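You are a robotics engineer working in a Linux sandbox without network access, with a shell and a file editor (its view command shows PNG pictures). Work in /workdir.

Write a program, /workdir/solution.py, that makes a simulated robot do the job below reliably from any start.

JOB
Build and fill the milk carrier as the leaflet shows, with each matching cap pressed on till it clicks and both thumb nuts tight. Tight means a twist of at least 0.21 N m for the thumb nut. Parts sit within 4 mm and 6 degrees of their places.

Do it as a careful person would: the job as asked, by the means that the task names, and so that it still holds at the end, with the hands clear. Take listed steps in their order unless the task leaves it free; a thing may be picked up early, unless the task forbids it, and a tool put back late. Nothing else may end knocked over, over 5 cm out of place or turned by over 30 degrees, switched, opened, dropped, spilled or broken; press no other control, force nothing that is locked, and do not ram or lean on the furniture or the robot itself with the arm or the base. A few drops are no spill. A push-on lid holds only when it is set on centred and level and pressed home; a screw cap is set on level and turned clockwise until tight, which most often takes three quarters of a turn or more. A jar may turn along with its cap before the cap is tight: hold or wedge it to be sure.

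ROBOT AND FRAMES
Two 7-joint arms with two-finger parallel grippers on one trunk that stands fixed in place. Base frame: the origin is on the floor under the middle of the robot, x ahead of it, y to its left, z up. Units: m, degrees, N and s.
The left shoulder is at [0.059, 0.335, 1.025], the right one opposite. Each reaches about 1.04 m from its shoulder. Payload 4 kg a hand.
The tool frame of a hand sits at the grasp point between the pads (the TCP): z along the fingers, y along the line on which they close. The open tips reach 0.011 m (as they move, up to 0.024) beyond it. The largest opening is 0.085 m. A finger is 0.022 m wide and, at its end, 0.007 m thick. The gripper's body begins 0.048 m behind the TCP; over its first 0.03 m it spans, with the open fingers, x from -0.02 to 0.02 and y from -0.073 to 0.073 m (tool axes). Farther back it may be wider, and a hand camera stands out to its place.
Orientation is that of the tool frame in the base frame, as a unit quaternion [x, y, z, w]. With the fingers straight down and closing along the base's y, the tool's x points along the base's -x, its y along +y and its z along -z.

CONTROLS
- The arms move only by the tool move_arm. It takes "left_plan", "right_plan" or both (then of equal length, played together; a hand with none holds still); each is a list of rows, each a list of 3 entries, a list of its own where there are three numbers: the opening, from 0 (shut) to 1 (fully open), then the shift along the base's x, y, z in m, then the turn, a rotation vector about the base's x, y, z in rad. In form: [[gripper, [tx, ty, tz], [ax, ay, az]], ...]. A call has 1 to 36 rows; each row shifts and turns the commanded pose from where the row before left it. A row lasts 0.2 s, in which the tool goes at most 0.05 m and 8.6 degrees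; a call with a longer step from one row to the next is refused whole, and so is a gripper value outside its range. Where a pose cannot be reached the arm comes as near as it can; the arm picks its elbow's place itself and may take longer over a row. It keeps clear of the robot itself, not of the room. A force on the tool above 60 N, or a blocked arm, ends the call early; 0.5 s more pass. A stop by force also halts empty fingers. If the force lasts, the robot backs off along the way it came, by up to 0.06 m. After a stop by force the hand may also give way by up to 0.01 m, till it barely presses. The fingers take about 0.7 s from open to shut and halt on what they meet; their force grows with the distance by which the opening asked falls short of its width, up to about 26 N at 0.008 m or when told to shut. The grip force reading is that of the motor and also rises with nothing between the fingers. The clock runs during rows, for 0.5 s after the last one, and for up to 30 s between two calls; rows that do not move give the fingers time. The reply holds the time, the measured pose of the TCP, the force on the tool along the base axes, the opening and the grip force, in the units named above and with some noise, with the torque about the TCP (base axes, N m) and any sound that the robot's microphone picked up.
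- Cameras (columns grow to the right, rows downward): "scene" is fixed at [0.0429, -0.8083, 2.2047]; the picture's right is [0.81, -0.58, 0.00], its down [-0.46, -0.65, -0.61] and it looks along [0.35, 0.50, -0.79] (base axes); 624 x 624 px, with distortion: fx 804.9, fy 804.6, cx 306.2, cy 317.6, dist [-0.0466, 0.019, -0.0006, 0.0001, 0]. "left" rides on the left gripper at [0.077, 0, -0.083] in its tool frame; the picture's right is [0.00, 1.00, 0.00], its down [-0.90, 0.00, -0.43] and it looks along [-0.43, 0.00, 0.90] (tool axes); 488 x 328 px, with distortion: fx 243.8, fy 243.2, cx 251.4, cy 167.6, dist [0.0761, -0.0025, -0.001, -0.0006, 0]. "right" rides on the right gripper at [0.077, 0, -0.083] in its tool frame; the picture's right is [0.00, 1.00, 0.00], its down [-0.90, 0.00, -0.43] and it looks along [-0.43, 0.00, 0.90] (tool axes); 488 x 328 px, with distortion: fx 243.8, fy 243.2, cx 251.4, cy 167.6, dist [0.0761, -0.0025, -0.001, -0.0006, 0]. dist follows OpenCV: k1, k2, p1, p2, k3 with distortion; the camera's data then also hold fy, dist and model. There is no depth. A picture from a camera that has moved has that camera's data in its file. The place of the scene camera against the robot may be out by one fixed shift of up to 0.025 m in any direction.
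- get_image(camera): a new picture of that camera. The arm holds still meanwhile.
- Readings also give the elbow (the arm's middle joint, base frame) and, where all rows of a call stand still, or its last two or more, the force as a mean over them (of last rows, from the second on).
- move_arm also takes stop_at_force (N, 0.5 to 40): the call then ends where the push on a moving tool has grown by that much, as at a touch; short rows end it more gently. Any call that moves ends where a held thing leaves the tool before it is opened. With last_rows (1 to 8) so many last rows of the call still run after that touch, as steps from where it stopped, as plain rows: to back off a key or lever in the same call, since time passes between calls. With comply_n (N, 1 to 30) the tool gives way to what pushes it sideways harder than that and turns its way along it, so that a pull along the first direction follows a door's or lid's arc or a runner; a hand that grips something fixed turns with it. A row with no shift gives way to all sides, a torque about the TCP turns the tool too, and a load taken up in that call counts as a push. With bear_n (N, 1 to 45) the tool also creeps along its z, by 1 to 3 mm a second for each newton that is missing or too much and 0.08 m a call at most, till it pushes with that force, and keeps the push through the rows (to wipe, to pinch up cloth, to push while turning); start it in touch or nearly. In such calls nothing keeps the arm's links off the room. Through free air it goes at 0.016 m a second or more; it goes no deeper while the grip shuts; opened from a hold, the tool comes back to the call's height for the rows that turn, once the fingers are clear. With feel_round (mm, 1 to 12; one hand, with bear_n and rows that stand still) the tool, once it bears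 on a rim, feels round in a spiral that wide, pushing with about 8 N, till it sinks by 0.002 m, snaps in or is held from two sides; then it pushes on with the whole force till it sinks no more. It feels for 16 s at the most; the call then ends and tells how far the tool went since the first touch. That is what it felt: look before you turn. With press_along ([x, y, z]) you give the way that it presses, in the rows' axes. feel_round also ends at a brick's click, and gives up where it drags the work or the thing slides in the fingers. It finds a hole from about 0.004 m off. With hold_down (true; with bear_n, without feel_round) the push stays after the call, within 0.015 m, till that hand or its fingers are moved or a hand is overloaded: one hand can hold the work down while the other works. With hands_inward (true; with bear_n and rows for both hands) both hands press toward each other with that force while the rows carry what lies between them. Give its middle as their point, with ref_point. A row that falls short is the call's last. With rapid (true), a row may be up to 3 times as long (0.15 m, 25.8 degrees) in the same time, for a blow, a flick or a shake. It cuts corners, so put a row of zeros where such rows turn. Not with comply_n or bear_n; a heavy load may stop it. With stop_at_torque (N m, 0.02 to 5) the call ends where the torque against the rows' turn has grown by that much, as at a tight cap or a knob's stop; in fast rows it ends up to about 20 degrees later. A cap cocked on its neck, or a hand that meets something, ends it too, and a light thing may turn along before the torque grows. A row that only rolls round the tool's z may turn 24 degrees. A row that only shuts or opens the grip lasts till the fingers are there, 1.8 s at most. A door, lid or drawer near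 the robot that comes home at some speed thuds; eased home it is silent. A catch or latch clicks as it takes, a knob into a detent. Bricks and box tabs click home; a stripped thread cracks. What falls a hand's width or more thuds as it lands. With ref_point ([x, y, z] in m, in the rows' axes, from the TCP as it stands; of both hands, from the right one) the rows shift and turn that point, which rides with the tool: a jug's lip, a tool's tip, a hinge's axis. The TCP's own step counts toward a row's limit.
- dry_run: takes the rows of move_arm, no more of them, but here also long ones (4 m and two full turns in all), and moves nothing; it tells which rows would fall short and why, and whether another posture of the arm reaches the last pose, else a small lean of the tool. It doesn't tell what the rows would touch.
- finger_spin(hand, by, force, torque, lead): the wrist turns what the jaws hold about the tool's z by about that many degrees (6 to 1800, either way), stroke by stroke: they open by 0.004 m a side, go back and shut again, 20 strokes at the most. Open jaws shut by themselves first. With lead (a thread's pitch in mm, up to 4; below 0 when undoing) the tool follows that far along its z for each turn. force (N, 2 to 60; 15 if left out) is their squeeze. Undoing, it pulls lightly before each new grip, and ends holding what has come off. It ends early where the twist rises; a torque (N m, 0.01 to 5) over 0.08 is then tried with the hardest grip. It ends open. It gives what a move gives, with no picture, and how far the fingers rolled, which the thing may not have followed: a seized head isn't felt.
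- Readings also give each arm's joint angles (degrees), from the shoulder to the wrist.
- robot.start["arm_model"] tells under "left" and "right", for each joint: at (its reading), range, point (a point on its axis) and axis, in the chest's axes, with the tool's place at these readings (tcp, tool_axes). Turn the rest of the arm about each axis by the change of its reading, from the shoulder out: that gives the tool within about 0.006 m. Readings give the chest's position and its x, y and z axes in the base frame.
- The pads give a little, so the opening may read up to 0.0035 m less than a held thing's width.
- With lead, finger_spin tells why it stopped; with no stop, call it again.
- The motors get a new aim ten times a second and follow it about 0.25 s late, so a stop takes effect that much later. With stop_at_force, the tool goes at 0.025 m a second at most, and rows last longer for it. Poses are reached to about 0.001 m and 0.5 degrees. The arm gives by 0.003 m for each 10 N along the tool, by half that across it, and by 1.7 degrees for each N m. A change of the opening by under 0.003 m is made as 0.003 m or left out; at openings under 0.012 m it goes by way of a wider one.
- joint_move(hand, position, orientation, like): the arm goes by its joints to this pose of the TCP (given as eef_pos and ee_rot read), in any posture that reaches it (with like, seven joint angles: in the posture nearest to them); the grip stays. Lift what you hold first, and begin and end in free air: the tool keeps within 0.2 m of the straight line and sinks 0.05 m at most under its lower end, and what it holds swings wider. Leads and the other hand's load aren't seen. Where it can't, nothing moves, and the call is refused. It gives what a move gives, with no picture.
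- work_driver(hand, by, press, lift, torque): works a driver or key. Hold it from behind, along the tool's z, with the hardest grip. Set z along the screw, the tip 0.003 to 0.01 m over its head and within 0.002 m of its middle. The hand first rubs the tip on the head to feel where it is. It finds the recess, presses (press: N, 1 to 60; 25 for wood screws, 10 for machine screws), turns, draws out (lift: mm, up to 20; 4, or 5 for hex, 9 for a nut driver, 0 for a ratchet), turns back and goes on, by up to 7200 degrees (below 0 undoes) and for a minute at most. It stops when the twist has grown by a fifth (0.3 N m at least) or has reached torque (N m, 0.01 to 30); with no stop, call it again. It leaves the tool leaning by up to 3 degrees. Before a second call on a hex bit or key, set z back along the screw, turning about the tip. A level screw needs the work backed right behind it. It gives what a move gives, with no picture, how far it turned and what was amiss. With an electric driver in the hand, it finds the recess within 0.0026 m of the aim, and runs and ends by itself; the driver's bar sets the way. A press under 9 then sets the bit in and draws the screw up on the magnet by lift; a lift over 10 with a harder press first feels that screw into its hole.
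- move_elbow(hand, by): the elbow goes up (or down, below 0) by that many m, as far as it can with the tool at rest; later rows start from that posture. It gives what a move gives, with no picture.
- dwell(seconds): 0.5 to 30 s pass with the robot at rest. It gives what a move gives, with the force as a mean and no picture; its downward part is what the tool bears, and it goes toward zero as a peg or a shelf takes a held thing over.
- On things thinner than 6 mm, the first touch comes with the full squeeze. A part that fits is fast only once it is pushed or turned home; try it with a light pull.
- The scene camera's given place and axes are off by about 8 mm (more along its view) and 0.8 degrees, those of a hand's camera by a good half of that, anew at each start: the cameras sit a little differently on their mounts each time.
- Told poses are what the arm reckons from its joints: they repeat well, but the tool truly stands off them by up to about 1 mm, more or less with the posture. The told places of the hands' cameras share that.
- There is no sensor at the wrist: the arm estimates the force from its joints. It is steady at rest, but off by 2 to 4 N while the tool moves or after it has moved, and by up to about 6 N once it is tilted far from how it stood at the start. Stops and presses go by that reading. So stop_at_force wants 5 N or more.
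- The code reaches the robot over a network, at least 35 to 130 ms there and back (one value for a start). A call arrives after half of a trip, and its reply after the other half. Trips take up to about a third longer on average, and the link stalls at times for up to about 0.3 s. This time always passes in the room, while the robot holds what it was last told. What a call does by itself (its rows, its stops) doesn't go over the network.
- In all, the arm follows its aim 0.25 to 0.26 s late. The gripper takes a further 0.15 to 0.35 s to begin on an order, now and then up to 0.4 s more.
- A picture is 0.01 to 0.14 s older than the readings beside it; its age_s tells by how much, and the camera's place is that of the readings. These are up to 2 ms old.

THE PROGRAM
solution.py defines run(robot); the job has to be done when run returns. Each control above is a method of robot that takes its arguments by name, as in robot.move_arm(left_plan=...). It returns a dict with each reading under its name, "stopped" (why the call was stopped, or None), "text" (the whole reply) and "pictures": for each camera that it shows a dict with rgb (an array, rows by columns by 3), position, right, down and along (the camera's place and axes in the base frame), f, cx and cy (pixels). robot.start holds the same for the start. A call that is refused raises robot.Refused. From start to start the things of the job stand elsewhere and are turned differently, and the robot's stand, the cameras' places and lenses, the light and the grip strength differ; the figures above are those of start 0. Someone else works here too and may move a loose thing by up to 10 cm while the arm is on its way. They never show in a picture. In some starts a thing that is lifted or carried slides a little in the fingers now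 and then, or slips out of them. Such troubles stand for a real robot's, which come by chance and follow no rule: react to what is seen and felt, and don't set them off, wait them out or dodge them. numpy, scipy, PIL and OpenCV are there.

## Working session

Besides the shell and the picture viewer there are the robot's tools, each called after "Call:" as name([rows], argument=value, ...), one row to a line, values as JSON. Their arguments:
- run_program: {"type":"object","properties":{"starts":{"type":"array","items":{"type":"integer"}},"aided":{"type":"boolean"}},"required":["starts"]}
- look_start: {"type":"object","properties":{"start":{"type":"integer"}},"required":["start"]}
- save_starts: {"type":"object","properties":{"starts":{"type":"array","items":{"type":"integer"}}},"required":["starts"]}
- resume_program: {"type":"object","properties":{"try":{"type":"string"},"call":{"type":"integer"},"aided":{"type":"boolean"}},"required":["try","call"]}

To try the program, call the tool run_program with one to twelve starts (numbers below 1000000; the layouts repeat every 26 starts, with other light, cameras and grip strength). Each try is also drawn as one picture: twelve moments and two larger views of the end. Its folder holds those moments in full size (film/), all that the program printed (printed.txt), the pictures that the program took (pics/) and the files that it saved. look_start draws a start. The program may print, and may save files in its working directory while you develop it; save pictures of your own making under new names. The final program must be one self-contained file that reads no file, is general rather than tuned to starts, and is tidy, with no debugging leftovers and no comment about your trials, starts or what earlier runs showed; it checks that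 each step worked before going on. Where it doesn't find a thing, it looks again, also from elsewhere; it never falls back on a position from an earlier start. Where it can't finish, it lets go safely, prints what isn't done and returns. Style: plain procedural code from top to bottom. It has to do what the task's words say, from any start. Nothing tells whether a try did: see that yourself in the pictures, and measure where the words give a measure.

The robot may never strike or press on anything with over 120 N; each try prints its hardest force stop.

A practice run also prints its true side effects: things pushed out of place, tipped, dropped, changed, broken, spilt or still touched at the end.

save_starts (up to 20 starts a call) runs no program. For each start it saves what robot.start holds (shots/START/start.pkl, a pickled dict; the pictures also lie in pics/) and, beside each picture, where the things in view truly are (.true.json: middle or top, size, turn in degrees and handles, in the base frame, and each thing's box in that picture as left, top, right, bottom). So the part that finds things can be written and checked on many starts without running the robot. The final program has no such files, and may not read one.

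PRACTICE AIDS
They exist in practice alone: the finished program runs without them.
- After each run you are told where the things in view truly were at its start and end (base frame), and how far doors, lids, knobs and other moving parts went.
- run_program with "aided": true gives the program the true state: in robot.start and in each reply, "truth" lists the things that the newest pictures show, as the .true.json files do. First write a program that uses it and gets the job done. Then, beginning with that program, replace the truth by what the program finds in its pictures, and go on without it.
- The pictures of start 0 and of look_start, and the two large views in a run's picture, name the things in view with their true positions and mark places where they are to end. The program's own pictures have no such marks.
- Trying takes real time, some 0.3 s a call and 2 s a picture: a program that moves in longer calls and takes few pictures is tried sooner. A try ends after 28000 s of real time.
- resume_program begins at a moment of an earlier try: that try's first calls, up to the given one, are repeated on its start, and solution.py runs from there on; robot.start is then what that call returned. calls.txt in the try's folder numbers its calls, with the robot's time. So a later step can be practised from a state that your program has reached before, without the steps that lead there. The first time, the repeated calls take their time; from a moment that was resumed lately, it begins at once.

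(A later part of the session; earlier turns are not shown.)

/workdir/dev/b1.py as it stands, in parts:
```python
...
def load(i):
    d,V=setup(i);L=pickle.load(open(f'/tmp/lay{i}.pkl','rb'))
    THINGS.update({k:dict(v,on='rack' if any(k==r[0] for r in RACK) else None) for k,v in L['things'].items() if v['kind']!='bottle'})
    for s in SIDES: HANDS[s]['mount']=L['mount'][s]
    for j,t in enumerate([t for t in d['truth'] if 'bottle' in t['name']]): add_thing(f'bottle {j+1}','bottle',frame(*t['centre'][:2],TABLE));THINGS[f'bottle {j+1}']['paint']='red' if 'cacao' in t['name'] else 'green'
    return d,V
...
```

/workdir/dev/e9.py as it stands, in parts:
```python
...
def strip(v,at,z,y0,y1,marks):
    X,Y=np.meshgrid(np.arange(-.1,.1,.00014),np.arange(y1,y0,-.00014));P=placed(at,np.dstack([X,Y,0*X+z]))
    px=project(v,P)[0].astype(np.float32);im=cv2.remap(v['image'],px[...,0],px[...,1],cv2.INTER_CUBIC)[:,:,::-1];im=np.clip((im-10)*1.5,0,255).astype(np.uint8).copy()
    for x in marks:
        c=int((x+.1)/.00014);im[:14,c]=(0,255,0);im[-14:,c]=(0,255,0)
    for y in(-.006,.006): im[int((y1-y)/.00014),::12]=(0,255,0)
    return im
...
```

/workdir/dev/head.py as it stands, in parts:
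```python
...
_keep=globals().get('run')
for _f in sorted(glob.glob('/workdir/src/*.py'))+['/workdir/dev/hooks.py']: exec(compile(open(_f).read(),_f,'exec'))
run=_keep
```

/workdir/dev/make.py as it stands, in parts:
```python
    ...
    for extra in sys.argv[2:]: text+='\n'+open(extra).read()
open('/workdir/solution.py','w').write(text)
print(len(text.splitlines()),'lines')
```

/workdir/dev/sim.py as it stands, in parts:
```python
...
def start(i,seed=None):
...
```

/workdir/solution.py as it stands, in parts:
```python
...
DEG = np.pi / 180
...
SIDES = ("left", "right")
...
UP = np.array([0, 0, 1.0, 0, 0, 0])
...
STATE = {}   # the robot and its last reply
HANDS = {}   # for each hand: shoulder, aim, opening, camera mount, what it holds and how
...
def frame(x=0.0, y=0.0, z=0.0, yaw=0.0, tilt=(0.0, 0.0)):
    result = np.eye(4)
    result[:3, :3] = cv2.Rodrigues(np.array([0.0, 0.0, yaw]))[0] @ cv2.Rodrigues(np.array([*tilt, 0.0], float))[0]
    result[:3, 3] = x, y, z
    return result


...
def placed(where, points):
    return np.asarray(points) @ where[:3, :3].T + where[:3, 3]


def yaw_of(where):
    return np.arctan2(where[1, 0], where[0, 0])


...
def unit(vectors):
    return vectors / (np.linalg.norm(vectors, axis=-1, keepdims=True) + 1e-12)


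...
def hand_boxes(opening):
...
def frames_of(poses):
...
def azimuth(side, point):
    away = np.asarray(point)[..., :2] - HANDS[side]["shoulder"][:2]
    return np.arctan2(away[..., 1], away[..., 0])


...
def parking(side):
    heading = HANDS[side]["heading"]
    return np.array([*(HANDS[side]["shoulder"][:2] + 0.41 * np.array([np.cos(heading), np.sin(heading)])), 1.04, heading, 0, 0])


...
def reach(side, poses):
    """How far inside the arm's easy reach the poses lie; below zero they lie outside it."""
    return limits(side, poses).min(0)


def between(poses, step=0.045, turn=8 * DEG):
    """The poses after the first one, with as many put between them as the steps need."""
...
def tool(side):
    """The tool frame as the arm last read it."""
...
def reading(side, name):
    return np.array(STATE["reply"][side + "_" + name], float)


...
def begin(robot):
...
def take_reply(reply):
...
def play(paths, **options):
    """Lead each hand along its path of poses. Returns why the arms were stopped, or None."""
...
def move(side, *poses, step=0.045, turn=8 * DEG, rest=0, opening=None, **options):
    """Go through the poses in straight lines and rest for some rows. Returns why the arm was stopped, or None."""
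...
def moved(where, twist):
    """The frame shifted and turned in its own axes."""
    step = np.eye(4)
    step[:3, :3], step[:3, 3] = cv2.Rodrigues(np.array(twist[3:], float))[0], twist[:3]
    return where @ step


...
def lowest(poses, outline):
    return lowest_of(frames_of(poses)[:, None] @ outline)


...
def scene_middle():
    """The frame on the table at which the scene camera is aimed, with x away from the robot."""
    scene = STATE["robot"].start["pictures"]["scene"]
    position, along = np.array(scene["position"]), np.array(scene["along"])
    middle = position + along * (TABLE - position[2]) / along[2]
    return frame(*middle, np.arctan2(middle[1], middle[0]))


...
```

```bash
cd /workdir; ls runs/034_start133; sed -n 445,452p runs/034_start133/calls.txt | cut -c1-600; grep -n "^   \[4\(4[5-9]\|5[0-6]\) " runs/034_start133/log.txt | cut -c1-500; grep -rl dry_run runs/*/calls.txt | head
```

```text
In -45 layouts left arm reaches floor only at full stretch (paths between must be reach-checked).
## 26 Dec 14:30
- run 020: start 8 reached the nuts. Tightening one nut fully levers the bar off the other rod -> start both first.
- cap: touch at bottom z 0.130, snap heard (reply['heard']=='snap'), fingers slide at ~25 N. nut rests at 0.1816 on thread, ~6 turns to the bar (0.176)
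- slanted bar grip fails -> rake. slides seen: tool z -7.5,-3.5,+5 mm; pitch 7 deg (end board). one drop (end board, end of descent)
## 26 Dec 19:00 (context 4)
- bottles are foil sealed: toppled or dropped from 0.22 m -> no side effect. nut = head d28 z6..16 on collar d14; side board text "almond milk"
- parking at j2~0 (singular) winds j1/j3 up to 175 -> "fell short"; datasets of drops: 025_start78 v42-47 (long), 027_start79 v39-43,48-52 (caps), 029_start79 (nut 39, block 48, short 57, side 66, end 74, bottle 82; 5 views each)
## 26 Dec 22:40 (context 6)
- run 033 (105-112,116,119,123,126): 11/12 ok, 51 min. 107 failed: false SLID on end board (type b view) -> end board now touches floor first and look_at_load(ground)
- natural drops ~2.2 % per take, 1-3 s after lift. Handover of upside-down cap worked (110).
calls.txt
ck
film
film.png
log.txt
pics
printed.txt
set50.pkl
set91.pkl
set96.pkl
solution.py
trace.txt
v
445 874.7 s move_arm
446 876.1 s move_arm
447 877.2 s move_arm
448 878.4 s move_elbow
449 879.6 s move_arm
450 881.3 s move_elbow
451 882.3 s move_arm
452 883.5 s move_arm
525:   [445 t875] move_arm left 3 {} pos[512.3, 241.5, 965.4] F[-1.3, -1.4, 0.7] op74.9 j[12, 17, 0, 103, 4, 47, -26] ez1.43 wall 0.17  
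526:   [446 t876] move_arm left 4 {} pos[550.9, 208.2, 957.9] F[-1.1, -0.7, -2.0] op74.9 j[6, 18, -6, 109, -6, 29, -16] ez1.43 wall 0.16  
527:   [447 t877] move_arm left 3 {} pos[587.2, 171.8, 987.1] F[-0.9, -2.4, -0.9] op74.9 j[-27, 26, -39, 106, -23, 25, 15] ez1.41 wall 0.06  
528:   [448 t878] move_elbow left 0 {'hand': 'left', 'by': 0.1} pos[587.3, 172.8, 987.2] F[1.2, -1.1, -1.3] op74.9 j[-22, 24, -32, 106, -31, 27, 22] ez1.41 wall 0.08  
529:   [449 t880] move_arm left 2 {} pos[601.0, 148.5, 1004.7] F[0.9, 0.1, -0.7] op74.9 j[-30, 30, -41, 103, -36, 29, 33] ez1.39 wall 0.04 stopped in row 2 (left hand): the arm was blocked (upper arm on something o {'the left upper arm leant on something, up to 126 N': '', 'hardest press of base, trunk or arm so far': '122 N', 'stops so far': 1}
530:   [450 t881] move_elbow left 0 {'hand': 'left', 'by': 0.1} pos[600.6, 149.5, 1004.6] F[0.2, 0.3, 0.8] op74.9 j[-12, 25, -16, 103, -55, 38, 48] ez1.41 wall 0.11  {'the left upper arm leant on something, up to 42 N': '', 'hardest press of base, trunk or arm so far': '122 N', 'stops so far': 1}
531:   [451 t882] move_arm left 2 {} pos[600.5, 150.3, 1025.1] F[0.8, -1.3, -1.7] op74.9 j[-12, 23, -15, 102, -52, 40, 44] ez1.41 wall 0.11  {'hardest press of base, trunk or arm so far': '122 N', 'stops so far': 1}
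532:   [452 t884] move_arm left 2 {} pos[594.6, 140.9, 1040.6] F[3.5, -0.6, -2.5] op74.9 j[3, 22, -1, 92, -38, 51, 21] ez1.42 wall 0.16  {'hardest press of base, trunk or arm so far': '122 N', 'stops so far': 1}
533:   [453 t885] move_arm left 3 {} pos[623.0, 113.4, 1023.5] F[1.4, -1.7, 0.6] op74.9 j[-12, 28, -20, 97, -52, 39, 42] ez1.40 wall 0.11  {'hardest press of base, trunk or arm so far': '122 N', 'stops so far': 1}
534:   [454 t886] move_elbow left 0 {'hand': 'left', 'by': 0.1} pos[623.3, 113.2, 1022.3] F[0.9, -1.5, 0.7] op74.9 j[-12, 28, -20, 97, -52, 39, 43] ez1.40 wall 0.10  {'hardest press of base, trunk or arm so far': '122 N', 'stops so far': 1}
535:   [455 t888] move_arm left 2 {} pos[646.5, 87.9, 1007.2] F[1.2, -2.1, 0.0] op74.9 j[-20, 38, -33, 97, -63, 33, 64] ez1.36 wall 0.06 stopped in row 2 (left hand): the arm was blocked (upper arm on something o {'the left upper arm leant on something, up to 30 N': '', 'hardest press of base, trunk or arm so far': '122 N', 'stops so far': 2}
536:   [456 t889] move_elbow left 0 {'hand': 'left', 'by': 0.1} pos[646.3, 87.8, 1007.5] F[0.7, -2.7, 0.5] op74.9 j[-7, 34, -12, 98, -76, 44, 70] ez1.37 wall 0.12  {'hardest press of base, trunk or arm so far': '122 N', 'stops so far': 2}
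runs/009_start0/calls.txt
runs/028_start79/calls.txt
```

```bash
cd /workdir && python3 - <<'E'
import pickle,glob,numpy as np
f=sorted(glob.glob('shots/*/start.pkl'))[0];s=pickle.load(open(f,'rb'))
for side in('left','right'):
    for k,v in s['arm_model'][side].items(): print(side,k,np.round(np.array(v,float),4).tolist())
E
grep -n dry_run -r dev/*.py | head -5; head -c 1500 runs/009_start0/printed.txt
```

```text
left at [-11.99, 29.83, -47.21, 80.54, 21.78, 78.92, 144.51]
left range [[-175.0, 175.0], [-126.0, 126.0], [-175.0, 175.0], [2.0, 145.0], [-175.0, 175.0], [-117.0, 117.0], [-175.0, 175.0]]
left point [[0.06, 0.33, -0.1284], [0.0589, 0.3353, 0.0], [0.1599, 0.3632, 0.1825], [0.2593, 0.3799, 0.3673], [0.4227, 0.2559, 0.3299], [0.5072, 0.1954, 0.3097], [0.5072, 0.195, 0.1422]]
left axis [[0.0, 0.0, -1.0], [-0.2077, 0.9782, 0.0], [0.4867, 0.1033, 0.8675], [0.4816, 0.7967, -0.3651], [0.7989, -0.5704, -0.1908], [0.5809, 0.814, -0.0009], [0.0006, -0.0015, -1.0]]
left slides [0.0, 0.0, 0.0, 0.0, 0.0, 0.0, 0.0]
left tcp [0.5073, 0.1948, 0.0002]
left tool_axes [[-1.0, 0.0005, -0.0006], [0.0005, 1.0, -0.0015], [0.0006, -0.0015, -1.0]]
right at [-46.15, 36.8, -87.3, 90.66, 36.81, 87.77, 137.83]
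right range [[-175.0, 175.0], [-126.0, 126.0], [-175.0, 175.0], [2.0, 145.0], [-175.0, 175.0], [-117.0, 117.0], [-175.0, 175.0]]
right point [[0.06, -0.33, -0.1284], [0.0561, -0.3337, 0.0], [0.1388, -0.429, 0.1685], [0.2228, -0.516, 0.3407], [0.3741, -0.3726, 0.3367], [0.4525, -0.3015, 0.3328], [0.4526, -0.3013, 0.1653]]
right axis [[0.0, 0.0, 1.0], [0.7212, 0.6927, 0.0], [-0.4149, 0.432, -0.8008], [-0.5201, 0.6096, 0.5983], [-0.7417, -0.6696, 0.0375], [-0.6701, 0.7422, -0.0005], [-0.0013, -0.0005, 1.0]]
right slides [0.0, 0.0, 0.0, 0.0, 0.0, 0.0, 0.0]
right tcp [0.4528, -0.3012, 0.0233]
right tool_axes [[-1.0, 0.0016, -0.0013], [0.0016, 1.0, 0.0005], [0.0013, 0.0005, -1.0]]
dev/hooks.py:16:            elif n=='dry_run': pass
dev/x3.py:4:    r=R.dry_run(right_plan=[[0.5,[0,0,-0.03],[0,0,0]]]);print(r['text'][:700])
[-0.4  0.6 -0.9] [-0.05  0.18  0.22] | [0.6 0.  0.4] [ 0.41 -0.07 -0.26] | [-0.7 -0.2 -0.2] [-0.05  0.18  0.22] | 
[0.1 0.  0. ] [-0.2  -0.07 -0.16] | [0.1 0.  0. ] [-0.2  -0.07 -0.16] | [-0.3  0.2  0.1] [0.31 0.04 0.19] | 
[ 0.2 -0.2 -0.4] [-0.05 -0.18  0.22] | [0.  0.2 0.2] [ 0.3   0.18 -0.29] | [0.  0.3 0.3] [-0.5   0.04  0.12] | 
{'stopped': None, 'text': 'left hand would fall short: row 2, 3, 4 (row 2: joint 4 at its end (1 is at the shoulder); short by 0.156 m and 0.0 degrees; no clear posture reaches the last pose from here; it does with the tool turned by [-18.0, -21.0, 13.0] degrees about the base axes)', 'left hand would fall short': 'row 2, 3, 4 (row 2: joint 4 at its end (1 is at the shoulder); short by 0.156 m and 0.0 degrees; no clear posture reaches the last pose from here; it does with the tool turned by [-18.0, -21.0, 13.0] degrees about the base axes)', 'pictures': {}}
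{'stopped': None, 'text': 'every row is in reach', 'every row is in reach': '', 'pictures': {}}
None [0.8069, 0.3503, 1.147] clock: 26.3
left_eef_pos: [0.8069, 0.3503, 1.147]
left_ee_rot: [0.976, 0.003, 0.218, 0.003]
left_ft_force: [-0.8, 1.5, -0.7]
left_ft_torque: [-0.14, -0.1, 0.03]
left_opening: 0.0853
left_grasp_force: 
None [0.5661, 0.3506, 1.0272]
left [0.754  0.3745 0.895 ] err [ 0.9 -0.6 -1.6] 0.3 None 37.1 j [-5.4, 53.9, -3.7, 50.0, 2.6, 66.6, 3.5]
[0.755, 0.3742, 0.894] [-1.1, 0.6, -0.8] 0.0099
left [0.754  0.3745 0.895 ] err [ 0.1  0.3 -0.1] 0.5 None 44.1 j [-5.5, 53.2, -3.8, 51.2, 
```

```bash
cd /workdir && cat > dev/kin.py <<'E'
def linkage(side, angles):
    model, where, lines = STATE["robot"].start["arm_model"][side], STATE["chest"], []
    for point, axis, turn in zip(np.array(model["point"]), unit(np.array(model["axis"])), (angles - np.array(model["at"])) * DEG):
        lines.append([placed(where, point), where[:3, :3] @ axis])
        where = where @ frame(*point) @ moved(np.eye(4), [0, 0, 0, *(axis * turn)]) @ frame(*-point)
    t = frame(*model["tcp"]); t[:3, :3] = Rotation.from_matrix(np.array(model["tool_axes"]).T).as_matrix()
    points, axes = np.transpose(lines, (1, 0, 2))
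    return where @ t, points, axes
def jac(side, q):
    T,p,a=linkage(side,q);return T,p,np.vstack([np.cross(a,T[:3,3]-p).T,a.T])
def err6(T,goal): return np.concatenate([(goal-T)[:3,3],cv2.Rodrigues(goal[:3,:3]@T[:3,:3].T)[0][:,0]])
def swivel(side,q):
    T,p,a=linkage(side,q);line=unit(p[5]-p[1]);up=unit([0,0,1]-line*line[2]);e=p[3]-p[1]
    return np.degrees(np.arctan2(e@np.cross(up,line),e@up))
def with_swivel(side,q,want):
    q=np.array(q,float);goal=linkage(side,q)[0]
    for _ in range(200):
        T,p,J=jac(side,q);n=np.linalg.svd(J)[2][-1];s=swivel(side,q);d=(swivel(side,q+0.1*n)-s)/0.1
        if abs(want-s)<0.2 and np.abs(err6(T,goal)).max()<1e-4: break
        q=q+np.degrees(np.linalg.pinv(J)@err6(T,goal))+n*np.clip((want-s)/d,-3,3)
    return q
def set_chest(start):
    STATE['chest']=frame(*start['chest position']);STATE['chest'][:3,:3]=np.array(start['chest axes']).T
E
cat > dev/x5.py <<'E'
import pickle,time
exec(open('/workdir/dev/kin.py').read())
def run(robot):
    begin(robot);set_chest(robot.start);rng=np.random.default_rng(int(abs(robot.start['pictures']['scene']['position'][0])*1e6));D=[];J=[]
    heading=yaw_of(scene_middle());side='left' if heading>0.3 else 'right'
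    for s in SIDES: move(s, np.array([*HANDS[s]["aim"][:2], 1.1, *HANDS[s]["aim"][3:]]), parking(s)+0.06*UP, opening=0.0)
    def q(): return reading(side,'joint angles')
    sg=1 if side=='left' else -1
    for n in range(26):
        for _ in range(999):
            g=np.array([rng.uniform(.4,.8),sg*rng.uniform(0.05,.45),rng.uniform(1.12,1.3),0,*(rng.normal(size=2)*rng.choice([.2,.6]))]);g[3]=azimuth(side,g)+rng.uniform(-2,2)
            path=between([HANDS[side]['aim'],g],*((0.045,8*DEG) if n%2 else (0.016,5*DEG)))
            if reach(side,path[1:]).min()>-0.0 and lowest(path,hand_boxes(0)).min()>1.04: break
        else: continue
        while len(path):
            c=rng.integers(1,9);q0=q();full=np.vstack([HANDS[side]['aim'],path[:c]]);st=play({side:full});path=path[c:]
            D.append((side,q0,frames_of(full),q(),reading(side,'elbow'),tool(side),st))
            if st: break
        s0=swivel(side,q());T0=tool(side);q0=q();t0=STATE['reply']['clock']
        if n%3==0:
            take_reply(robot.move_elbow(hand=side,by=0.1));J.append(('elbow',s0,0,swivel(side,q()),STATE['reply']['clock']-t0,err6(T0,tool(side)),q0,q(),None))
        elif n%3==1:
            want=rng.uniform(-15,15);like=with_swivel(side,q0,want);t0=robot.dwell(seconds=.5)['clock']
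            try:
                r=take_reply(robot.joint_move(hand=side,position=STATE['reply'][side+'_eef_pos'],orientation=STATE['reply'][side+'_ee_rot'],like=like.tolist()))
                J.append(('joint',s0,want,swivel(side,q()),r['clock']-t0,err6(T0,tool(side)),q0,q(),like,r['text'][-300:]))
            except robot.Refused as e: J.append(('refused',s0,want,str(e)))
        pickle.dump((robot.start['arm_model'],STATE['chest'],D,J),open('kin.pkl','wb'))
    move(side,parking(side)+0.1*UP)
    for k in range(2):
        q0=q();like=q0.copy();like[5]*=-1;like[[4,6]]=(like[[4,6]]+360)%360-180;t0=STATE['reply']['clock']
        try:
            r=take_reply(robot.joint_move(hand=side,position=STATE['reply'][side+'_eef_pos'],orientation=STATE['reply'][side+'_ee_rot'],like=like.tolist()))
            print('flip',q0.round().tolist(),q().round().tolist(),round(r['clock']-t0,1))
        except robot.Refused as e: print('flip refused',q0.round().tolist(),str(e)[:200])
E
python3 - <<'E'
import glob
t='\n\n\n'.join(open(f).read().strip('\n') for f in sorted(glob.glob('/workdir/src/*.py')))+'\n'+open('/workdir/dev/x5.py').read().replace("exec(open('/workdir/dev/kin.py').read())",open('/workdir/dev/kin.py').read())
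open('/workdir/solution.py','w').write(t)
E
```

```text
(no output)
```

Call:
run_program(starts=[15,41,8,0], aided=true)

```text
start 15: the program ran to its end; ended at 203 s after 120 calls; force stops 0; side effects: none; picture: runs/035_start15/film.png
truly, at the start (base frame, m): carrier floor middle [0.624, 0.441, 0.844], turned -45.0 degrees; end board middle [0.356, 0.735, 0.835], turned -44.0 degrees; side board middle [0.421, 0.672, 0.78], turned 46.0 degrees; short divider middle [0.497, 0.598, 0.775], turned -44.0 degrees; freezer block middle [0.578, 0.31, 0.792], turned -149.0 degrees; end board middle [0.39, 0.702, 0.835], turned -44.0 degrees; side board middle [0.445, 0.648, 0.78], turned 46.0 degrees; short divider middle [0.519, 0.575, 0.775], turned -44.0 degrees; freezer block middle [0.666, 0.151, 0.792], turned -158.0 degrees; long divider middle [0.471, 0.623, 0.775], turned 46.0 degrees; handle bar middle [0.698, 0.601, 0.748], turned -49.0 degrees; plain milk bottle middle [0.743, 0.2, 0.81], turned 163.0 degrees; cacao milk bottle middle [0.937, 0.211, 0.81], turned -48.0 degrees; cacao milk bottle middle [0.782, 0.067, 0.81], turned -141.0 degrees; plain milk bottle middle [0.873, 0.394, 0.81], turned -179.0 degrees; thumb nut middle [0.692, 0.274, 0.748], turned -35.0 degrees
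truly, at the end (base frame, m): carrier floor middle [0.624, 0.441, 0.844], turned -45.0 degrees; end board middle [0.356, 0.735, 0.835], turned -44.0 degrees; side board middle [0.421, 0.672, 0.78], turned 46.0 degrees; short divider middle [0.497, 0.598, 0.775], turned -44.0 degrees; freezer block middle [0.578, 0.31, 0.792], turned -149.0 degrees; end board middle [0.39, 0.702, 0.835], turned -44.0 degrees; side board middle [0.445, 0.648, 0.78], turned 46.0 degrees; short divider middle [0.519, 0.575, 0.775], turned -44.0 degrees; freezer block middle [0.666, 0.151, 0.792], turned -158.0 degrees; long divider middle [0.471, 0.623, 0.775], turned 46.0 degrees; handle bar middle [0.698, 0.601, 0.748], turned -49.0 degrees; plain milk bottle middle [0.743, 0.2, 0.81], turned 163.0 degrees; cacao milk bottle middle [0.937, 0.211, 0.81], turned -48.0 degrees; cacao milk bottle middle [0.782, 0.067, 0.81], turned -141.0 degrees; plain milk bottle middle [0.873, 0.394, 0.81], turned -179.0 degrees; thumb nut middle [0.692, 0.274, 0.748], turned -35.0 degrees
flip [6.0, 15.0, 51.0, 76.0, -12.0, 94.0, 14.0] [7.0, 16.0, 53.0, 75.0, 167.0, -94.0, -165.0] 12.4
flip [7.0, 16.0, 53.0, 75.0, 167.0, -94.0, -165.0] [6.0, 15.0, 51.0, 75.0, -12.0, 94.0, 14.0] 13.3

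start 41: the program ran to its end; ended at 212 s after 134 calls; force stops 0; side effects: none; picture: runs/035_start41/film.png
truly, at the start (base frame, m): carrier floor middle [0.624, 0.441, 0.844], turned -45.0 degrees; end board middle [0.356, 0.735, 0.835], turned -44.0 degrees; side board middle [0.421, 0.672, 0.78], turned 46.0 degrees; short divider middle [0.497, 0.598, 0.775], turned -44.0 degrees; freezer block middle [0.578, 0.31, 0.792], turned -149.0 degrees; end board middle [0.39, 0.702, 0.835], turned -44.0 degrees; side board middle [0.445, 0.648, 0.78], turned 46.0 degrees; short divider middle [0.519, 0.575, 0.775], turned -44.0 degrees; freezer block middle [0.666, 0.151, 0.792], turned -158.0 degrees; long divider middle [0.471, 0.623, 0.775], turned 46.0 degrees; handle bar middle [0.698, 0.601, 0.748], turned -49.0 degrees; plain milk bottle middle [0.743, 0.2, 0.81], turned 163.0 degrees; cacao milk bottle middle [0.937, 0.211, 0.81], turned -48.0 degrees; cacao milk bottle middle [0.782, 0.067, 0.81], turned -141.0 degrees; plain milk bottle middle [0.873, 0.394, 0.81], turned -179.0 degrees; thumb nut middle [0.692, 0.274, 0.748], turned -35.0 degrees
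truly, at the end (base frame, m): carrier floor middle [0.624, 0.441, 0.844], turned -45.0 degrees; end board middle [0.356, 0.735, 0.835], turned -44.0 degrees; side board middle [0.421, 0.672, 0.78], turned 46.0 degrees; short divider middle [0.497, 0.598, 0.775], turned -44.0 degrees; freezer block middle [0.578, 0.31, 0.792], turned -149.0 degrees; end board middle [0.39, 0.702, 0.835], turned -44.0 degrees; side board middle [0.445, 0.648, 0.78], turned 46.0 degrees; short divider middle [0.519, 0.575, 0.775], turned -44.0 degrees; freezer block middle [0.666, 0.151, 0.792], turned -158.0 degrees; long divider middle [0.471, 0.623, 0.775], turned 46.0 degrees; handle bar middle [0.698, 0.601, 0.748], turned -49.0 degrees; plain milk bottle middle [0.743, 0.2, 0.81], turned 163.0 degrees; cacao milk bottle middle [0.937, 0.211, 0.81], turned -48.0 degrees; cacao milk bottle middle [0.782, 0.067, 0.81], turned -141.0 degrees; plain milk bottle middle [0.873, 0.394, 0.81], turned -179.0 degrees; thumb nut middle [0.692, 0.274, 0.748], turned -35.0 degrees
flip refused [-27.0, 14.0, -6.0, 73.0, 2.0, 93.0, -1.0] it found no way there; nothing moved
flip [-27.0, 14.0, -6.0, 73.0, 2.0, 93.0, -1.0] [-39.0, 15.0, -23.0, 73.0, -173.0, -93.0, 175.0] 14.7

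start 8: the program ran to its end; ended at 203 s after 135 calls; force stops 0; side effects: none; picture: runs/035_start8/film.png
truly, at the start (base frame, m): carrier floor middle [0.405, -0.589, 0.844], turned -135.0 degrees; end board middle [0.706, -0.318, 0.835], turned -137.0 degrees; side board middle [0.639, -0.38, 0.78], turned -47.0 degrees; short divider middle [0.561, -0.451, 0.775], turned -137.0 degrees; freezer block middle [0.111, -0.663, 0.792], turned -4.0 degrees; end board middle [0.671, -0.351, 0.835], turned -137.0 degrees; side board middle [0.614, -0.403, 0.78], turned -47.0 degrees; short divider middle [0.537, -0.473, 0.775], turned -137.0 degrees; freezer block middle [0.193, -0.558, 0.792], turned 149.0 degrees; long divider middle [0.587, -0.427, 0.775], turned -47.0 degrees; handle bar middle [0.426, -0.784, 0.748], turned 44.0 degrees; plain milk bottle middle [0.072, -0.873, 0.81], turned -10.0 degrees; cacao milk bottle middle [0.038, -0.745, 0.81], turned -135.0 degrees; cacao milk bottle middle [0.27, -0.758, 0.81], turned -137.0 degrees; plain milk bottle middle [0.272, -0.932, 0.81], turned 118.0 degrees; thumb nut middle [0.358, -0.413, 0.748], turned -123.0 degrees
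truly, at the end (base frame, m): carrier floor middle [0.405, -0.589, 0.844], turned -135.0 degrees; end board middle [0.706, -0.318, 0.835], turned -137.0 degrees; side board middle [0.639, -0.38, 0.78], turned -47.0 degrees; short divider middle [0.561, -0.451, 0.775], turned -137.0 degrees; freezer block middle [0.111, -0.663, 0.792], turned -4.0 degrees; end board middle [0.671, -0.351, 0.835], turned -137.0 degrees; side board middle [0.614, -0.403, 0.78], turned -47.0 degrees; short divider middle [0.537, -0.473, 0.775], turned -137.0 degrees; freezer block middle [0.193, -0.558, 0.792], turned 149.0 degrees; long divider middle [0.587, -0.427, 0.775], turned -47.0 degrees; handle bar middle [0.426, -0.784, 0.748], turned 44.0 degrees; plain milk bottle middle [0.072, -0.873, 0.81], turned -10.0 degrees; cacao milk bottle middle [0.038, -0.745, 0.81], turned -135.0 degrees; cacao milk bottle middle [0.27, -0.758, 0.81], turned -137.0 degrees; plain milk bottle middle [0.272, -0.932, 0.81], turned 118.0 degrees; thumb nut middle [0.358, -0.413, 0.748], turned -123.0 degrees
flip [-13.0, 14.0, 28.0, 74.0, -6.0, 94.0, 8.0] [-13.0, 14.0, 29.0, 74.0, 173.0, -94.0, -172.0] 13.3
flip refused [-13.0, 14.0, 29.0, 74.0, 173.0, -94.0, -172.0] it found no way there; nothing moved

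start 0: the program ran to its end; ended at 225 s after 130 calls; force stops 0; side effects: none; picture: runs/035_start0/film.png
truly, at the start (base frame, m): carrier floor middle [0.697, 0.019, 0.844], turned -92.0 degrees; end board middle [0.756, 0.425, 0.835], turned -91.0 degrees; side board middle [0.753, 0.334, 0.78], turned -1.0 degrees; short divider middle [0.751, 0.228, 0.775], turned -91.0 degrees; freezer block middle [0.607, -0.35, 0.792], turned 117.0 degrees; end board middle [0.754, 0.377, 0.835], turned -91.0 degrees; side board middle [0.752, 0.3, 0.78], turned -1.0 degrees; short divider middle [0.75, 0.196, 0.775], turned -91.0 degrees; freezer block middle [0.765, -0.275, 0.792], turned -89.0 degrees; long divider middle [0.751, 0.264, 0.775], turned -1.0 degrees; handle bar middle [0.826, 0.037, 0.748], turned -89.0 degrees; plain milk bottle middle [0.693, -0.352, 0.81], turned 51.0 degrees; cacao milk bottle middle [0.706, -0.207, 0.81], turned 111.0 degrees; cacao milk bottle middle [0.617, -0.241, 0.81], turned 54.0 degrees; plain milk bottle middle [0.804, -0.158, 0.81], turned -90.0 degrees; thumb nut middle [0.549, -0.106, 0.748], turned -88.0 degrees
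truly, at the end (base frame, m): carrier floor middle [0.697, 0.019, 0.844], turned -92.0 degrees; end board middle [0.756, 0.425, 0.835], turned -91.0 degrees; side board middle [0.753, 0.334, 0.78], turned -1.0 degrees; short divider middle [0.751, 0.228, 0.775], turned -91.0 degrees; freezer block middle [0.607, -0.35, 0.792], turned 117.0 degrees; end board middle [0.754, 0.377, 0.835], turned -91.0 degrees; side board middle [0.752, 0.3, 0.78], turned -1.0 degrees; short divider middle [0.75, 0.196, 0.775], turned -91.0 degrees; freezer block middle [0.765, -0.275, 0.792], turned -89.0 degrees; long divider middle [0.751, 0.264, 0.775], turned -1.0 degrees; handle bar middle [0.826, 0.037, 0.748], turned -89.0 degrees; plain milk bottle middle [0.693, -0.352, 0.81], turned 51.0 degrees; cacao milk bottle middle [0.706, -0.207, 0.81], turned 111.0 degrees; cacao milk bottle middle [0.617, -0.241, 0.81], turned 54.0 degrees; plain milk bottle middle [0.804, -0.158, 0.81], turned -90.0 degrees; thumb nut middle [0.549, -0.106, 0.748], turned -88.0 degrees
flip [-24.0, 18.0, -42.0, 73.0, 12.0, 95.0, -11.0] [-26.0, 18.0, -46.0, 73.0, -167.0, -95.0, 168.0] 14.2
flip [-26.0, 18.0, -46.0, 73.0, -167.0, -95.0, 168.0] [-27.0, 18.0, -46.0, 74.0, 13.0, 94.0, -12.0] 14.1
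```

```bash
cd /workdir && cat > dev/k1.py <<'E'
import glob,pickle,types
for f in sorted(glob.glob('/workdir/src/*.py')): exec(open(f).read())
exec(open('/workdir/dev/kin.py').read())
np.set_printoptions(precision=2,suppress=True,linewidth=200)
def loadk(s):
    m,c,D,J=pickle.load(open(f'/workdir/runs/035_start{s}/kin.pkl','rb'));STATE['robot']=types.SimpleNamespace(start={'arm_model':m});STATE['chest']=c;return D,J
E
cat > /tmp/k2.py <<'E'
exec(open('/workdir/dev/k1.py').read())
for s in (15,41,8,0):
    D,J=loadk(s)
    for j in J:
        if j[0]=='refused': print(j);continue
        print(s,j[0],'%.0f want %.0f got %.0f t%.1f'%j[1:5],(j[5]*[1000,1000,1000,57,57,57]).round(1),j[6].round(),(j[7]-j[8]).round() if j[8] is not None else '')
    e=np.array([[*err6(linkage(d[0],d[3])[0],d[5])*[1000,1000,1000,57,57,57],*(linkage(d[0],d[3])[1][3]-d[4])*1000] for d in D]);print('fk',e.mean(0),e.std(0), [d[6] for d in D if d[6]])
print(J[1][-1])
E
python3 /tmp/k2.py
```

```text
15 elbow 10 want 0 got 10 t0.9 [ 0.  -0.1 -0.2 -0.1  0.1 -0. ] [  9.  26. -16.  60.  17.  85.  58.] 
15 joint -7 want -3 got -3 t1.1 [ 0.1  0.2  0.1  0.   0.  -0.2] [  9.  16.  16.  53.   1. 110. -76.] [ 0. -0.  0.  0. -0.  0.  0.]
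15 elbow 4 want 0 got 4 t0.9 [ 0.4 -0.3 -0.2  0.1  0.1  0. ] [ -7.   8. -19.  84.   5.  80.  59.] 
15 joint -2 want 10 got 9 t1.9 [ 0.2 -0.4  0.   0.1  0.1 -0.2] [  2.  16.   6.  62.  -5. 104. -80.] [ 2. -0.  3. -0. -1.  0.  1.]
15 elbow 29 want 0 got 7 t2.1 [-0.1 -0.8 -0.2  0.1 -0.1 -0.1] [-34.  24. -54.  60.   7.  98.  34.] 
15 joint 5 want -1 got -0 t1.6 [ 0.2 -0.1 -0.2 -0.1  0.  -0. ] [  0.  11. -16.  64.  -4.  98.  26.] [-1. -0. -1.  0.  0. -0. -0.]
15 elbow -14 want 0 got -14 t0.9 [ 0.2 -0.1 -0.7  0.   0.1 -0.1] [20. 34. 22. 47. 21. 86.  6.] 
15 joint -3 want 2 got 2 t1.6 [ 0.2  0.2 -0.4  0.1  0.2  0.1] [-16.  12.  11.  92. -49.  63.  11.] [ 1. -0.  1.  0. -0.  0.  0.]
15 elbow 11 want 0 got 11 t0.9 [ 0.   0.1  0.   0.  -0.1  0.1] [ -8.  29. -17.  65. -28. 101.   4.] 
15 joint 22 want -12 got -9 t2.5 [ 0.1 -0.6 -0.2 -0.1  0.1 -0.1] [-21.  44. -24.  31.  -5.  91.  82.] [-1.  0. -3. -1.  2.  0. -1.]
15 elbow -3 want 0 got -3 t0.8 [-0.3 -0.4  0.   0.1 -0.1  0. ] [ -4.  36.   6.  43. -42.  91. 101.] 
15 joint -9 want 11 got 10 t2.6 [ 0.  -0.5 -0.2 -0.   0.2  0. ] [-12.  21.  20.  69. -24.  92.  92.] [ 1.  0.  1. -0. -0.  0.  0.]
15 elbow -8 want 0 got -8 t0.8 [ 0.1  0.3 -0.2  0.   0.1 -0.1] [ 24.  40.  12.  40.  18.  87. -32.] 
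15 joint 1 want 12 got 11 t2.1 [ 0.   0.   0.  -0.   0.2  0.2] [ -8.  30.   1.  36.  -8. 108.   0.] [ 1.  0.  2. -1. -1.  1.  0.]
15 elbow 29 want 0 got 21 t1.3 [ 0.4  1.2  0.5  0.  -0.1  0.2] [-12.  45. -32.  27.  14.  84.  95.] 
15 joint 8 want 6 got 6 t1.0 [ 0.2 -0.4  0.6 -0.  -0.   0.1] [  6.  19. -16.  61.   7.  98.  48.] [-1.  0. -1. -0.  0.  0. -0.]
15 elbow -3 want 0 got -3 t0.9 [-0.1 -0.2 -0.5  0.   0.   0. ] [ -5.  11.  11.  87. -33.  34. -43.] 
15 joint 29 want -14 got -13 t4.0 [ 0.3 -1.   0.9  0.1 -0.1  0. ] [-54.  35. -48.  85. -78.  37.  93.] [-1. -0. -2. -0.  1. -1.  0.]
fk [ 0.17 -0.23 -0.08  0.   -0.01 -0.02 -0.18  0.11  0.16] [0.23 0.42 0.38 0.06 0.07 0.07 0.38 0.34 0.29] []
41 elbow -11 want 0 got -11 t0.9 [-0.1  0.1 -0.1 -0.   0.  -0.2] [ 14.  44.  16.  30.   6. 106. -63.] 
41 joint 3 want -12 got -12 t3.0 [ 0.   0.1 -0.4  0.2  0.1  0.2] [  0.  13. -10.  78.   2.  79.  49.] [-0.  0. -0. -0.  0.  0. -0.]
41 elbow -11 want 0 got -11 t0.8 [ 0.  -0.1  0.4  0.1  0.1  0.2] [ 32.  12.  38.  79. -16.  90.  74.] 
41 joint -28 want 10 got 11 t4.4 [-0.1  0.4  0.2 -0.   0.3  0.2] [ 54.  23.  60.  72. -35.  87. -53.] [ 0.  0.  0. -0. -0.  0. -0.]
41 elbow 36 want 0 got 8 t2.2 [ 0.  -0.3 -0.3  0.1  0.1  0.1] [-11.  34. -54.  56.  10.  84.  53.] 
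41 joint 10 want -6 got -5 t1.8 [-0.3  0.2  0.   0.   0.2 -0.1] [ -8.  36. -15.  73. -59.  52.   2.] [-1. -0. -2. -0.  1. -0. -0.]
41 elbow -5 want 0 got -5 t0.9 [-0.1  0.   0.4  0.1 -0.3  0.2] [ 13.  27.  11.  59. -14.  80.  62.] 
41 joint -0 want 7 got 6 t1.2 [ 0.1  0.7  0.6 -0.  -0.2  0.1] [ -3.  40.   2.  39. -18.  80.  99.] [ 0. -0.  1.  0. -1. -0.  0.]
41 elbow -9 want 0 got -9 t0.9 [ 0.   0.  -0.2 -0.  -0.   0.1] [ 17.  14.  26.  72.   6.  76. -21.] 
41 joint -4 want -6 got -4 t0.7 [ 0.   0.4  0.1 -0.1 -0.1  0. ] [ -2.  28.   8.  55. -56.  76.  -9.] [-2. -0. -3.  0.  2. -1. -0.]
41 elbow -7 want 0 got -7 t0.8 [ 0.   0.1 -0.4 -0.1  0.1 -0. ] [ 0. 29. 12. 40. -4. 95. 51.] 
41 joint -4 want 10 got 9 t2.3 [ 0.4 -0.3  0.3  0.1  0.1  0. ] [ -2.  14.  12.  55. -10.  95.  38.] [ 1. -0.  2. -0. -1.  0.  0.]
41 elbow 4 want 0 got 4 t0.8 [ 0.5  0.1  0.  -0.   0.3 -0. ] [ 11.  15.  -9.  61.  -4. 105. -88.] 
41 joint 9 want -10 got -9 t2.2 [-0.4 -0.4  0.9 -0.1  0.1 -0.1] [-27.  24. -14.  53. -14. 109.  48.] [-1.  0. -2. -0.  1.  0. -1.]
41 elbow -15 want 0 got -15 t0.8 [-0.2 -0.3  0.   0.2  0.  -0.2] [18. 25. 29. 66. -6. 66. -9.] 
41 joint -20 want 8 got 8 t3.3 [-0.2 -0.3  0.5  0.1  0.2 -0. ] [ 10.  21.  40.  54. -26. 110. -79.] [-0.  0. -1. -1.  0.  0. -0.]
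41 elbow 9 want 0 got 9 t0.9 [0.1 0.  0.  0.1 0.1 0.1] [  -3.   24.  -15.   54.   21.   99. -117.] 
41 joint 24 want 8 got 8 t2.5 [-0.1  0.5 -0.4  0.3 -0.   0.2] [  10.   37.  -29.   34.   -0.  105. -111.] [ 0.  0. -0. -0.  0.  0. -0.]
fk [ 0.27  0.15  0.29  0.01 -0.   -0.01 -0.19 -0.11 -0.29] [0.25 0.43 0.36 0.06 0.07 0.07 0.34 0.33 0.3 ] []
8 elbow -1 want 0 got -1 t0.9 [-0.1 -0.3  0.   0.1 -0.1 -0. ] [-10.  10.  -2.  81.  -9.  90.  41.] 
8 joint 0 want 11 got 11 t2.4 [ 0.4  0.3 -0.3  0.1 -0.1 -0.1] [-26.  10.   3.  76. -49.  92.  51.] [-2. -0. -2.  0.  0. -1. -0.]
8 elbow 41 want 0 got 40 t2.4 [ 0.1 -0.4 -0.2  0.   0.   0. ] [50. 44. 55. 49.  4. 98. 33.] 
8 joint 15 want 3 got 4 t1.6 [0.1 0.2 0.3 0.  0.  0. ] [ -1.  29.  27.  66. -65.  86.  89.] [ 0.  0.  1. -0. -0.  0.  0.]
8 elbow 35 want 0 got 29 t1.3 [ 0.2 -0.4  0.   0.1 -0.1  0. ] [ 41.  43.  45.  32. -18. 107. -97.] 
8 joint 1 want 9 got 6 t1.2 [ 0.1  0.2  0.2  0.1  0.  -0. ] [-28.  53.   2.  50. -97.  96. -37.] [-1. -0. -4. -0.  3. -1.  0.]
8 elbow 17 want 0 got 17 t0.9 [-0.2  0.3  0.3 -0.2 -0.   0.2] [ 23.  32.  27.  46. -42. 112. -28.] 
8 joint 10 want -7 got -6 t2.4 [ 0.1 -0.3 -0.3 -0.2 -0.2  0.1] [-15.  24.  22.  69. -52. 104. 109.] [ 1. -0.  1.  0. -0.  0.  1.]
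8 elbow 6 want 0 got 6 t0.9 [ 0.   0.1  0.3  0.  -0.1  0.1] [-21.  19.  16.  68. -60.  93. -83.] 
8 joint 23 want 9 got 10 t1.5 [ 0.3 -0.5 -0.1  0.  -0.  -0.1] [  7.  41.  30.  29.  -7. 108. -78.] [ 0.  0.  1.  0. -1. -0.  0.]
8 elbow 5 want 0 got 5 t1.0 [ 0.5  0.  -0.3 -0.   0.   0.2] [  18.   11.   16.   57.   15.  107. -112.] 
8 joint 4 want 4 got 4 t0.9 [-0.1  0.   0.4  0.   0.   0. ] [  13.   15.   12.   74.   -6.   87. -104.] [ 0. -0.  0.  0.  0.  0.  0.]
8 elbow -8 want 0 got -8 t0.9 [-0.1  0.   0.1 -0.  -0.2 -0. ] [ -0.  29. -13.  60.  14.  65.  64.] 
8 joint -12 want -14 got -12 t0.9 [ 0.   0.1 -0.3 -0.2  0.   0. ] [ -8.  46. -11.  22.  12.  90.  76.] [ 0. -0.  2.  0. -1. -0.  0.]
8 elbow -6 want 0 got -6 t0.9 [ 0.5  0.   0.1  0.2  0.  -0. ] [ -1.   9. -25.  77.   9.  98.  72.] 
8 joint -1 want 10 got 10 t1.9 [ 0.   0.2  0.3  0.1 -0.1  0.1] [  3.  19.  -2.  64.  17.  78. -16.] [-1. -0. -1.  0.  1. -0. -0.]
8 elbow 6 want 0 got 6 t0.9 [ 0.3  0.3 -0.3  0.2 -0.2  0. ] [ 28.  34.  10.  35. -10.  96.   3.] 
8 joint 7 want 8 got 7 t0.8 [ 0.1 -0.6  0.7 -0.2  0.2 -0. ] [ -5.  27.  13.  42. -15. 114.  37.] [-1.  0. -2. -0.  1.  0. -1.]
fk [ 0.13  0.11 -0.19  0.    0.01 -0.01 -0.21 -0.13  0.11] [0.25 0.39 0.33 0.05 0.06 0.07 0.37 0.33 0.33] []
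0 elbow -26 want 0 got -15 t1.4 [-0.2  0.4  0.8 -0.  -0.1 -0. ] [  8.  47. -27.  27.  29.  86. -36.] 
0 joint -16 want -0 got -1 t2.0 [ 0.4  0.9 -0.4  0.1 -0.1  0. ] [-22.  19. -28.  42.  11. 102.  48.] [-1.  0. -2. -0.  1. -0. -0.]
0 elbow 23 want 0 got 9 t1.5 [-0.2  0.  -0.1 -0.   0.   0.2] [ 16.  34.  33.  38.   1.  74. -75.] 
0 joint 18 want 11 got 11 t1.3 [-0.2 -0.3  0.1  0.   0.1 -0.1] [  52.   26.   37.   79.   60.   86. -142.] [-0. -0.  0.  0. -0. -0.  0.]
0 elbow 3 want 0 got 3 t0.9 [ 0.   0.1  0.4 -0.  -0.  -0. ] [ 41.  25.   6.  62.  54.  89. -65.] 
0 joint 1 want -1 got -1 t1.0 [-0.3 -0.1  0.1  0.   0.   0. ] [  1.  14.   3.  53.  -5.  89. -64.] [ 0. -0.  0.  0. -0.  0.  0.]
0 elbow -14 want 0 got -13 t0.9 [-0.3 -0.1  0.4  0.2 -0.  -0.1] [ 23.  20. -25.  51.  29. 113.  56.] 
0 joint -7 want -6 got -7 t1.0 [ 0.2 -0.4  0.  -0.   0.   0.1] [ 30.  10. -26.  71.  27.  86.  17.] [-2.  0. -3. -0.  1.  0. -0.]
0 elbow 3 want 0 got 3 t0.8 [-0.3 -0.3  0.3 -0.2 -0.   0. ] [  2.  24.   8.  46. -14. 108. -58.] 
0 joint -13 want -11 got -13 t0.9 [-0.1 -0.1  0.1  0.1 -0.1 -0.1] [ -9.  41. -12.  23. -13. 104.  37.] [-1.  0. -3.  0.  2. -0. -1.]
0 elbow 0 want 0 got 0 t0.9 [ 0.1  0.   0.   0.3  0.4 -0.1] [  9.   7.   3.  76.  -4.  86. -34.] 
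0 joint -14 want 14 got 15 t2.3 [-0.8 -0.1  0.   0.1  0.1 -0.1] [  5.  40. -14.  23.   2. 107.  67.] [ 0.  0.  1.  0. -1.  0.  0.]
0 elbow 37 want 0 got 18 t1.8 [ 0.1 -0.1 -0.1 -0.   0.1  0.1] [ 77.  27.  76.  83.  20.  61. -69.] 
0 joint 2 want -15 got -14 t1.8 [ 0.3 -0.3  0.3  0.1  0.1 -0.1] [23. 33.  5. 41.  2. 91. 76.] [ 0.  0.  1. -0. -1. -0.  0.]
0 elbow 3 want 0 got 3 t0.9 [ 0.  -0.1 -0.2 -0.  -0.   0.2] [  8.  21.   7.  64. -24.  89. -69.] 
0 joint 14 want 12 got 12 t0.9 [-0.3  0.2  0.3 -0.1 -0.1 -0. ] [ 11.  30.  23.  47.  -3.  95. -99.] [ 0. -0.  0.  0. -0.  0.  0.]
0 elbow -16 want 0 got -8 t1.4 [-0.1  0.1  0.   0.1  0.2  0.1] [  3.  26. -29.  72.  10.  44.  66.] 
0 joint 6 want -11 got -10 t3.3 [ 0.4  0.3 -0.2 -0.1  0.1  0.3] [  9.   9.  24.  61. -13.  98. -43.] [ 1. -0.  2. -0. -0.  0.  0.]
fk [ 0.37  0.4  -0.03 -0.01  0.    0.04 -0.24 -0.14 -0.14] [0.26 0.37 0.37 0.06 0.07 0.06 0.37 0.32 0.32] []
-1.1, -0.9, -2.4]
right_ft_torque: [0.19, 0.0, 0.12]
right_opening: 0.0
right_grasp_force: 18.6
right_joint angles: [-8.3, 16.9, -0.7, 42.7, -1.1, 101.8, 53.8]
right_elbow: [0.1798, -0.3528, 1.427]
chest position: [-0.0001, 0.0, 1.0247]
chest axes: [[1.0, 0.0, 0.0], [0.0, 1.0, 0.0], [0.0, 0.0, 1.0]]
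```

```bash
cd /workdir && cat > /tmp/k3.py <<'E'
exec(open('/workdir/dev/k1.py').read())
rows=[]
for s in (15,41,8,0):
    D,J=loadk(s)
    for side,q0,F,q1,el,T,st in D:
        q=np.array(q0);N=[];Q=[]
        for f in F[1:]:
            for sub in (1/3,1/2,1,1):
                Tq,p,Jm=jac(side,q);q=q+np.degrees(np.linalg.pinv(Jm)@err6(Tq,f))*sub
            n=np.linalg.svd(Jm)[2][-1];n*=np.sign(swivel(side,q+.1*n)-swivel(side,q));N.append(n);Q.append(q)
        rows.append((s,side,len(F)-1,swivel(side,q0),swivel(side,q),swivel(side,q1),(q1-q)@n,np.array(N),np.array(Q),np.linalg.norm(q1-q0)))
pickle.dump(rows,open('/tmp/rows.pkl','wb'))
a=np.array([r[2:7] for r in rows],float)
print(len(a),'true change rms',np.std(a[:,3]-a[:,1]),'resid rms',np.std(a[:,3]-a[:,2]),np.percentile(abs(a[:,3]-a[:,2]),[50,90,99,100]))
for r in sorted(rows,key=lambda r:-abs(r[5]-r[4]))[:15]: print(r[:3],'%.1f pred %.1f true %.1f'%r[3:6],r[8][-1].round())
E
python3 /tmp/k3.py
```

```text
391 true change rms 4.158160308216317 resid rms 0.6603418486907378 [0.15 0.73 2.03 8.26]
(15, 'left', 5) 8.4 pred 21.0 true 29.3 [-47.  32. -36.  84. -83.  44.  93.]
(0, 'right', 4) 8.2 pred 10.0 true 6.3 [34. 14. 31. 73. -6. 65.  8.]
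(15, 'left', 7) -1.8 pred 5.4 true 8.4 [-28.  18. -13.  86. -64.  33.  45.]
(0, 'right', 2) 3.9 pred 1.4 true -1.4 [  26.   23.    4.  110.  143.   33. -115.]
(0, 'right', 6) 6.2 pred 20.8 true 22.7 [ 16.  33.  31.  39.   3.  73. -75.]
(0, 'right', 4) -10.5 pred -6.5 true -4.7 [-11.  29.  -8.  42.  -2.  93.  47.]
(15, 'left', 5) 4.8 pred 6.7 true 4.9 [ -9.  17. -15.  64. -18.  96. -15.]
(41, 'left', 7) 8.0 pred 5.2 true 6.9 [ 14.  26.  -7.  50.  -1.  98. -81.]
(8, 'right', 4) 6.1 pred 5.1 true 6.5 [ 12.  27.  10.  45. -13. 103.  19.]
(41, 'left', 4) 1.7 pred 5.0 true 3.6 [  5.  27.  -7.  49. -36.  96. 100.]
(15, 'left', 8) -9.3 pred -15.1 true -13.7 [30. 24. 30. 65. -3. 53. 65.]
(41, 'left', 2) -6.9 pred -6.3 true -7.7 [ 18.  27.  12.  51. -13.  99.  41.]
(15, 'left', 1) 9.5 pred 10.4 true 11.7 [-13.  18. -22.  61.   4. 105. -74.]
(8, 'right', 7) 17.4 pred 14.8 true 16.1 [ 24.  25.  27.  52. -26. 105.   5.]
(0, 'right', 3) -2.9 pred -1.6 true -0.4 [-5. 22. -2. 69. 16. 67. 17.]
```

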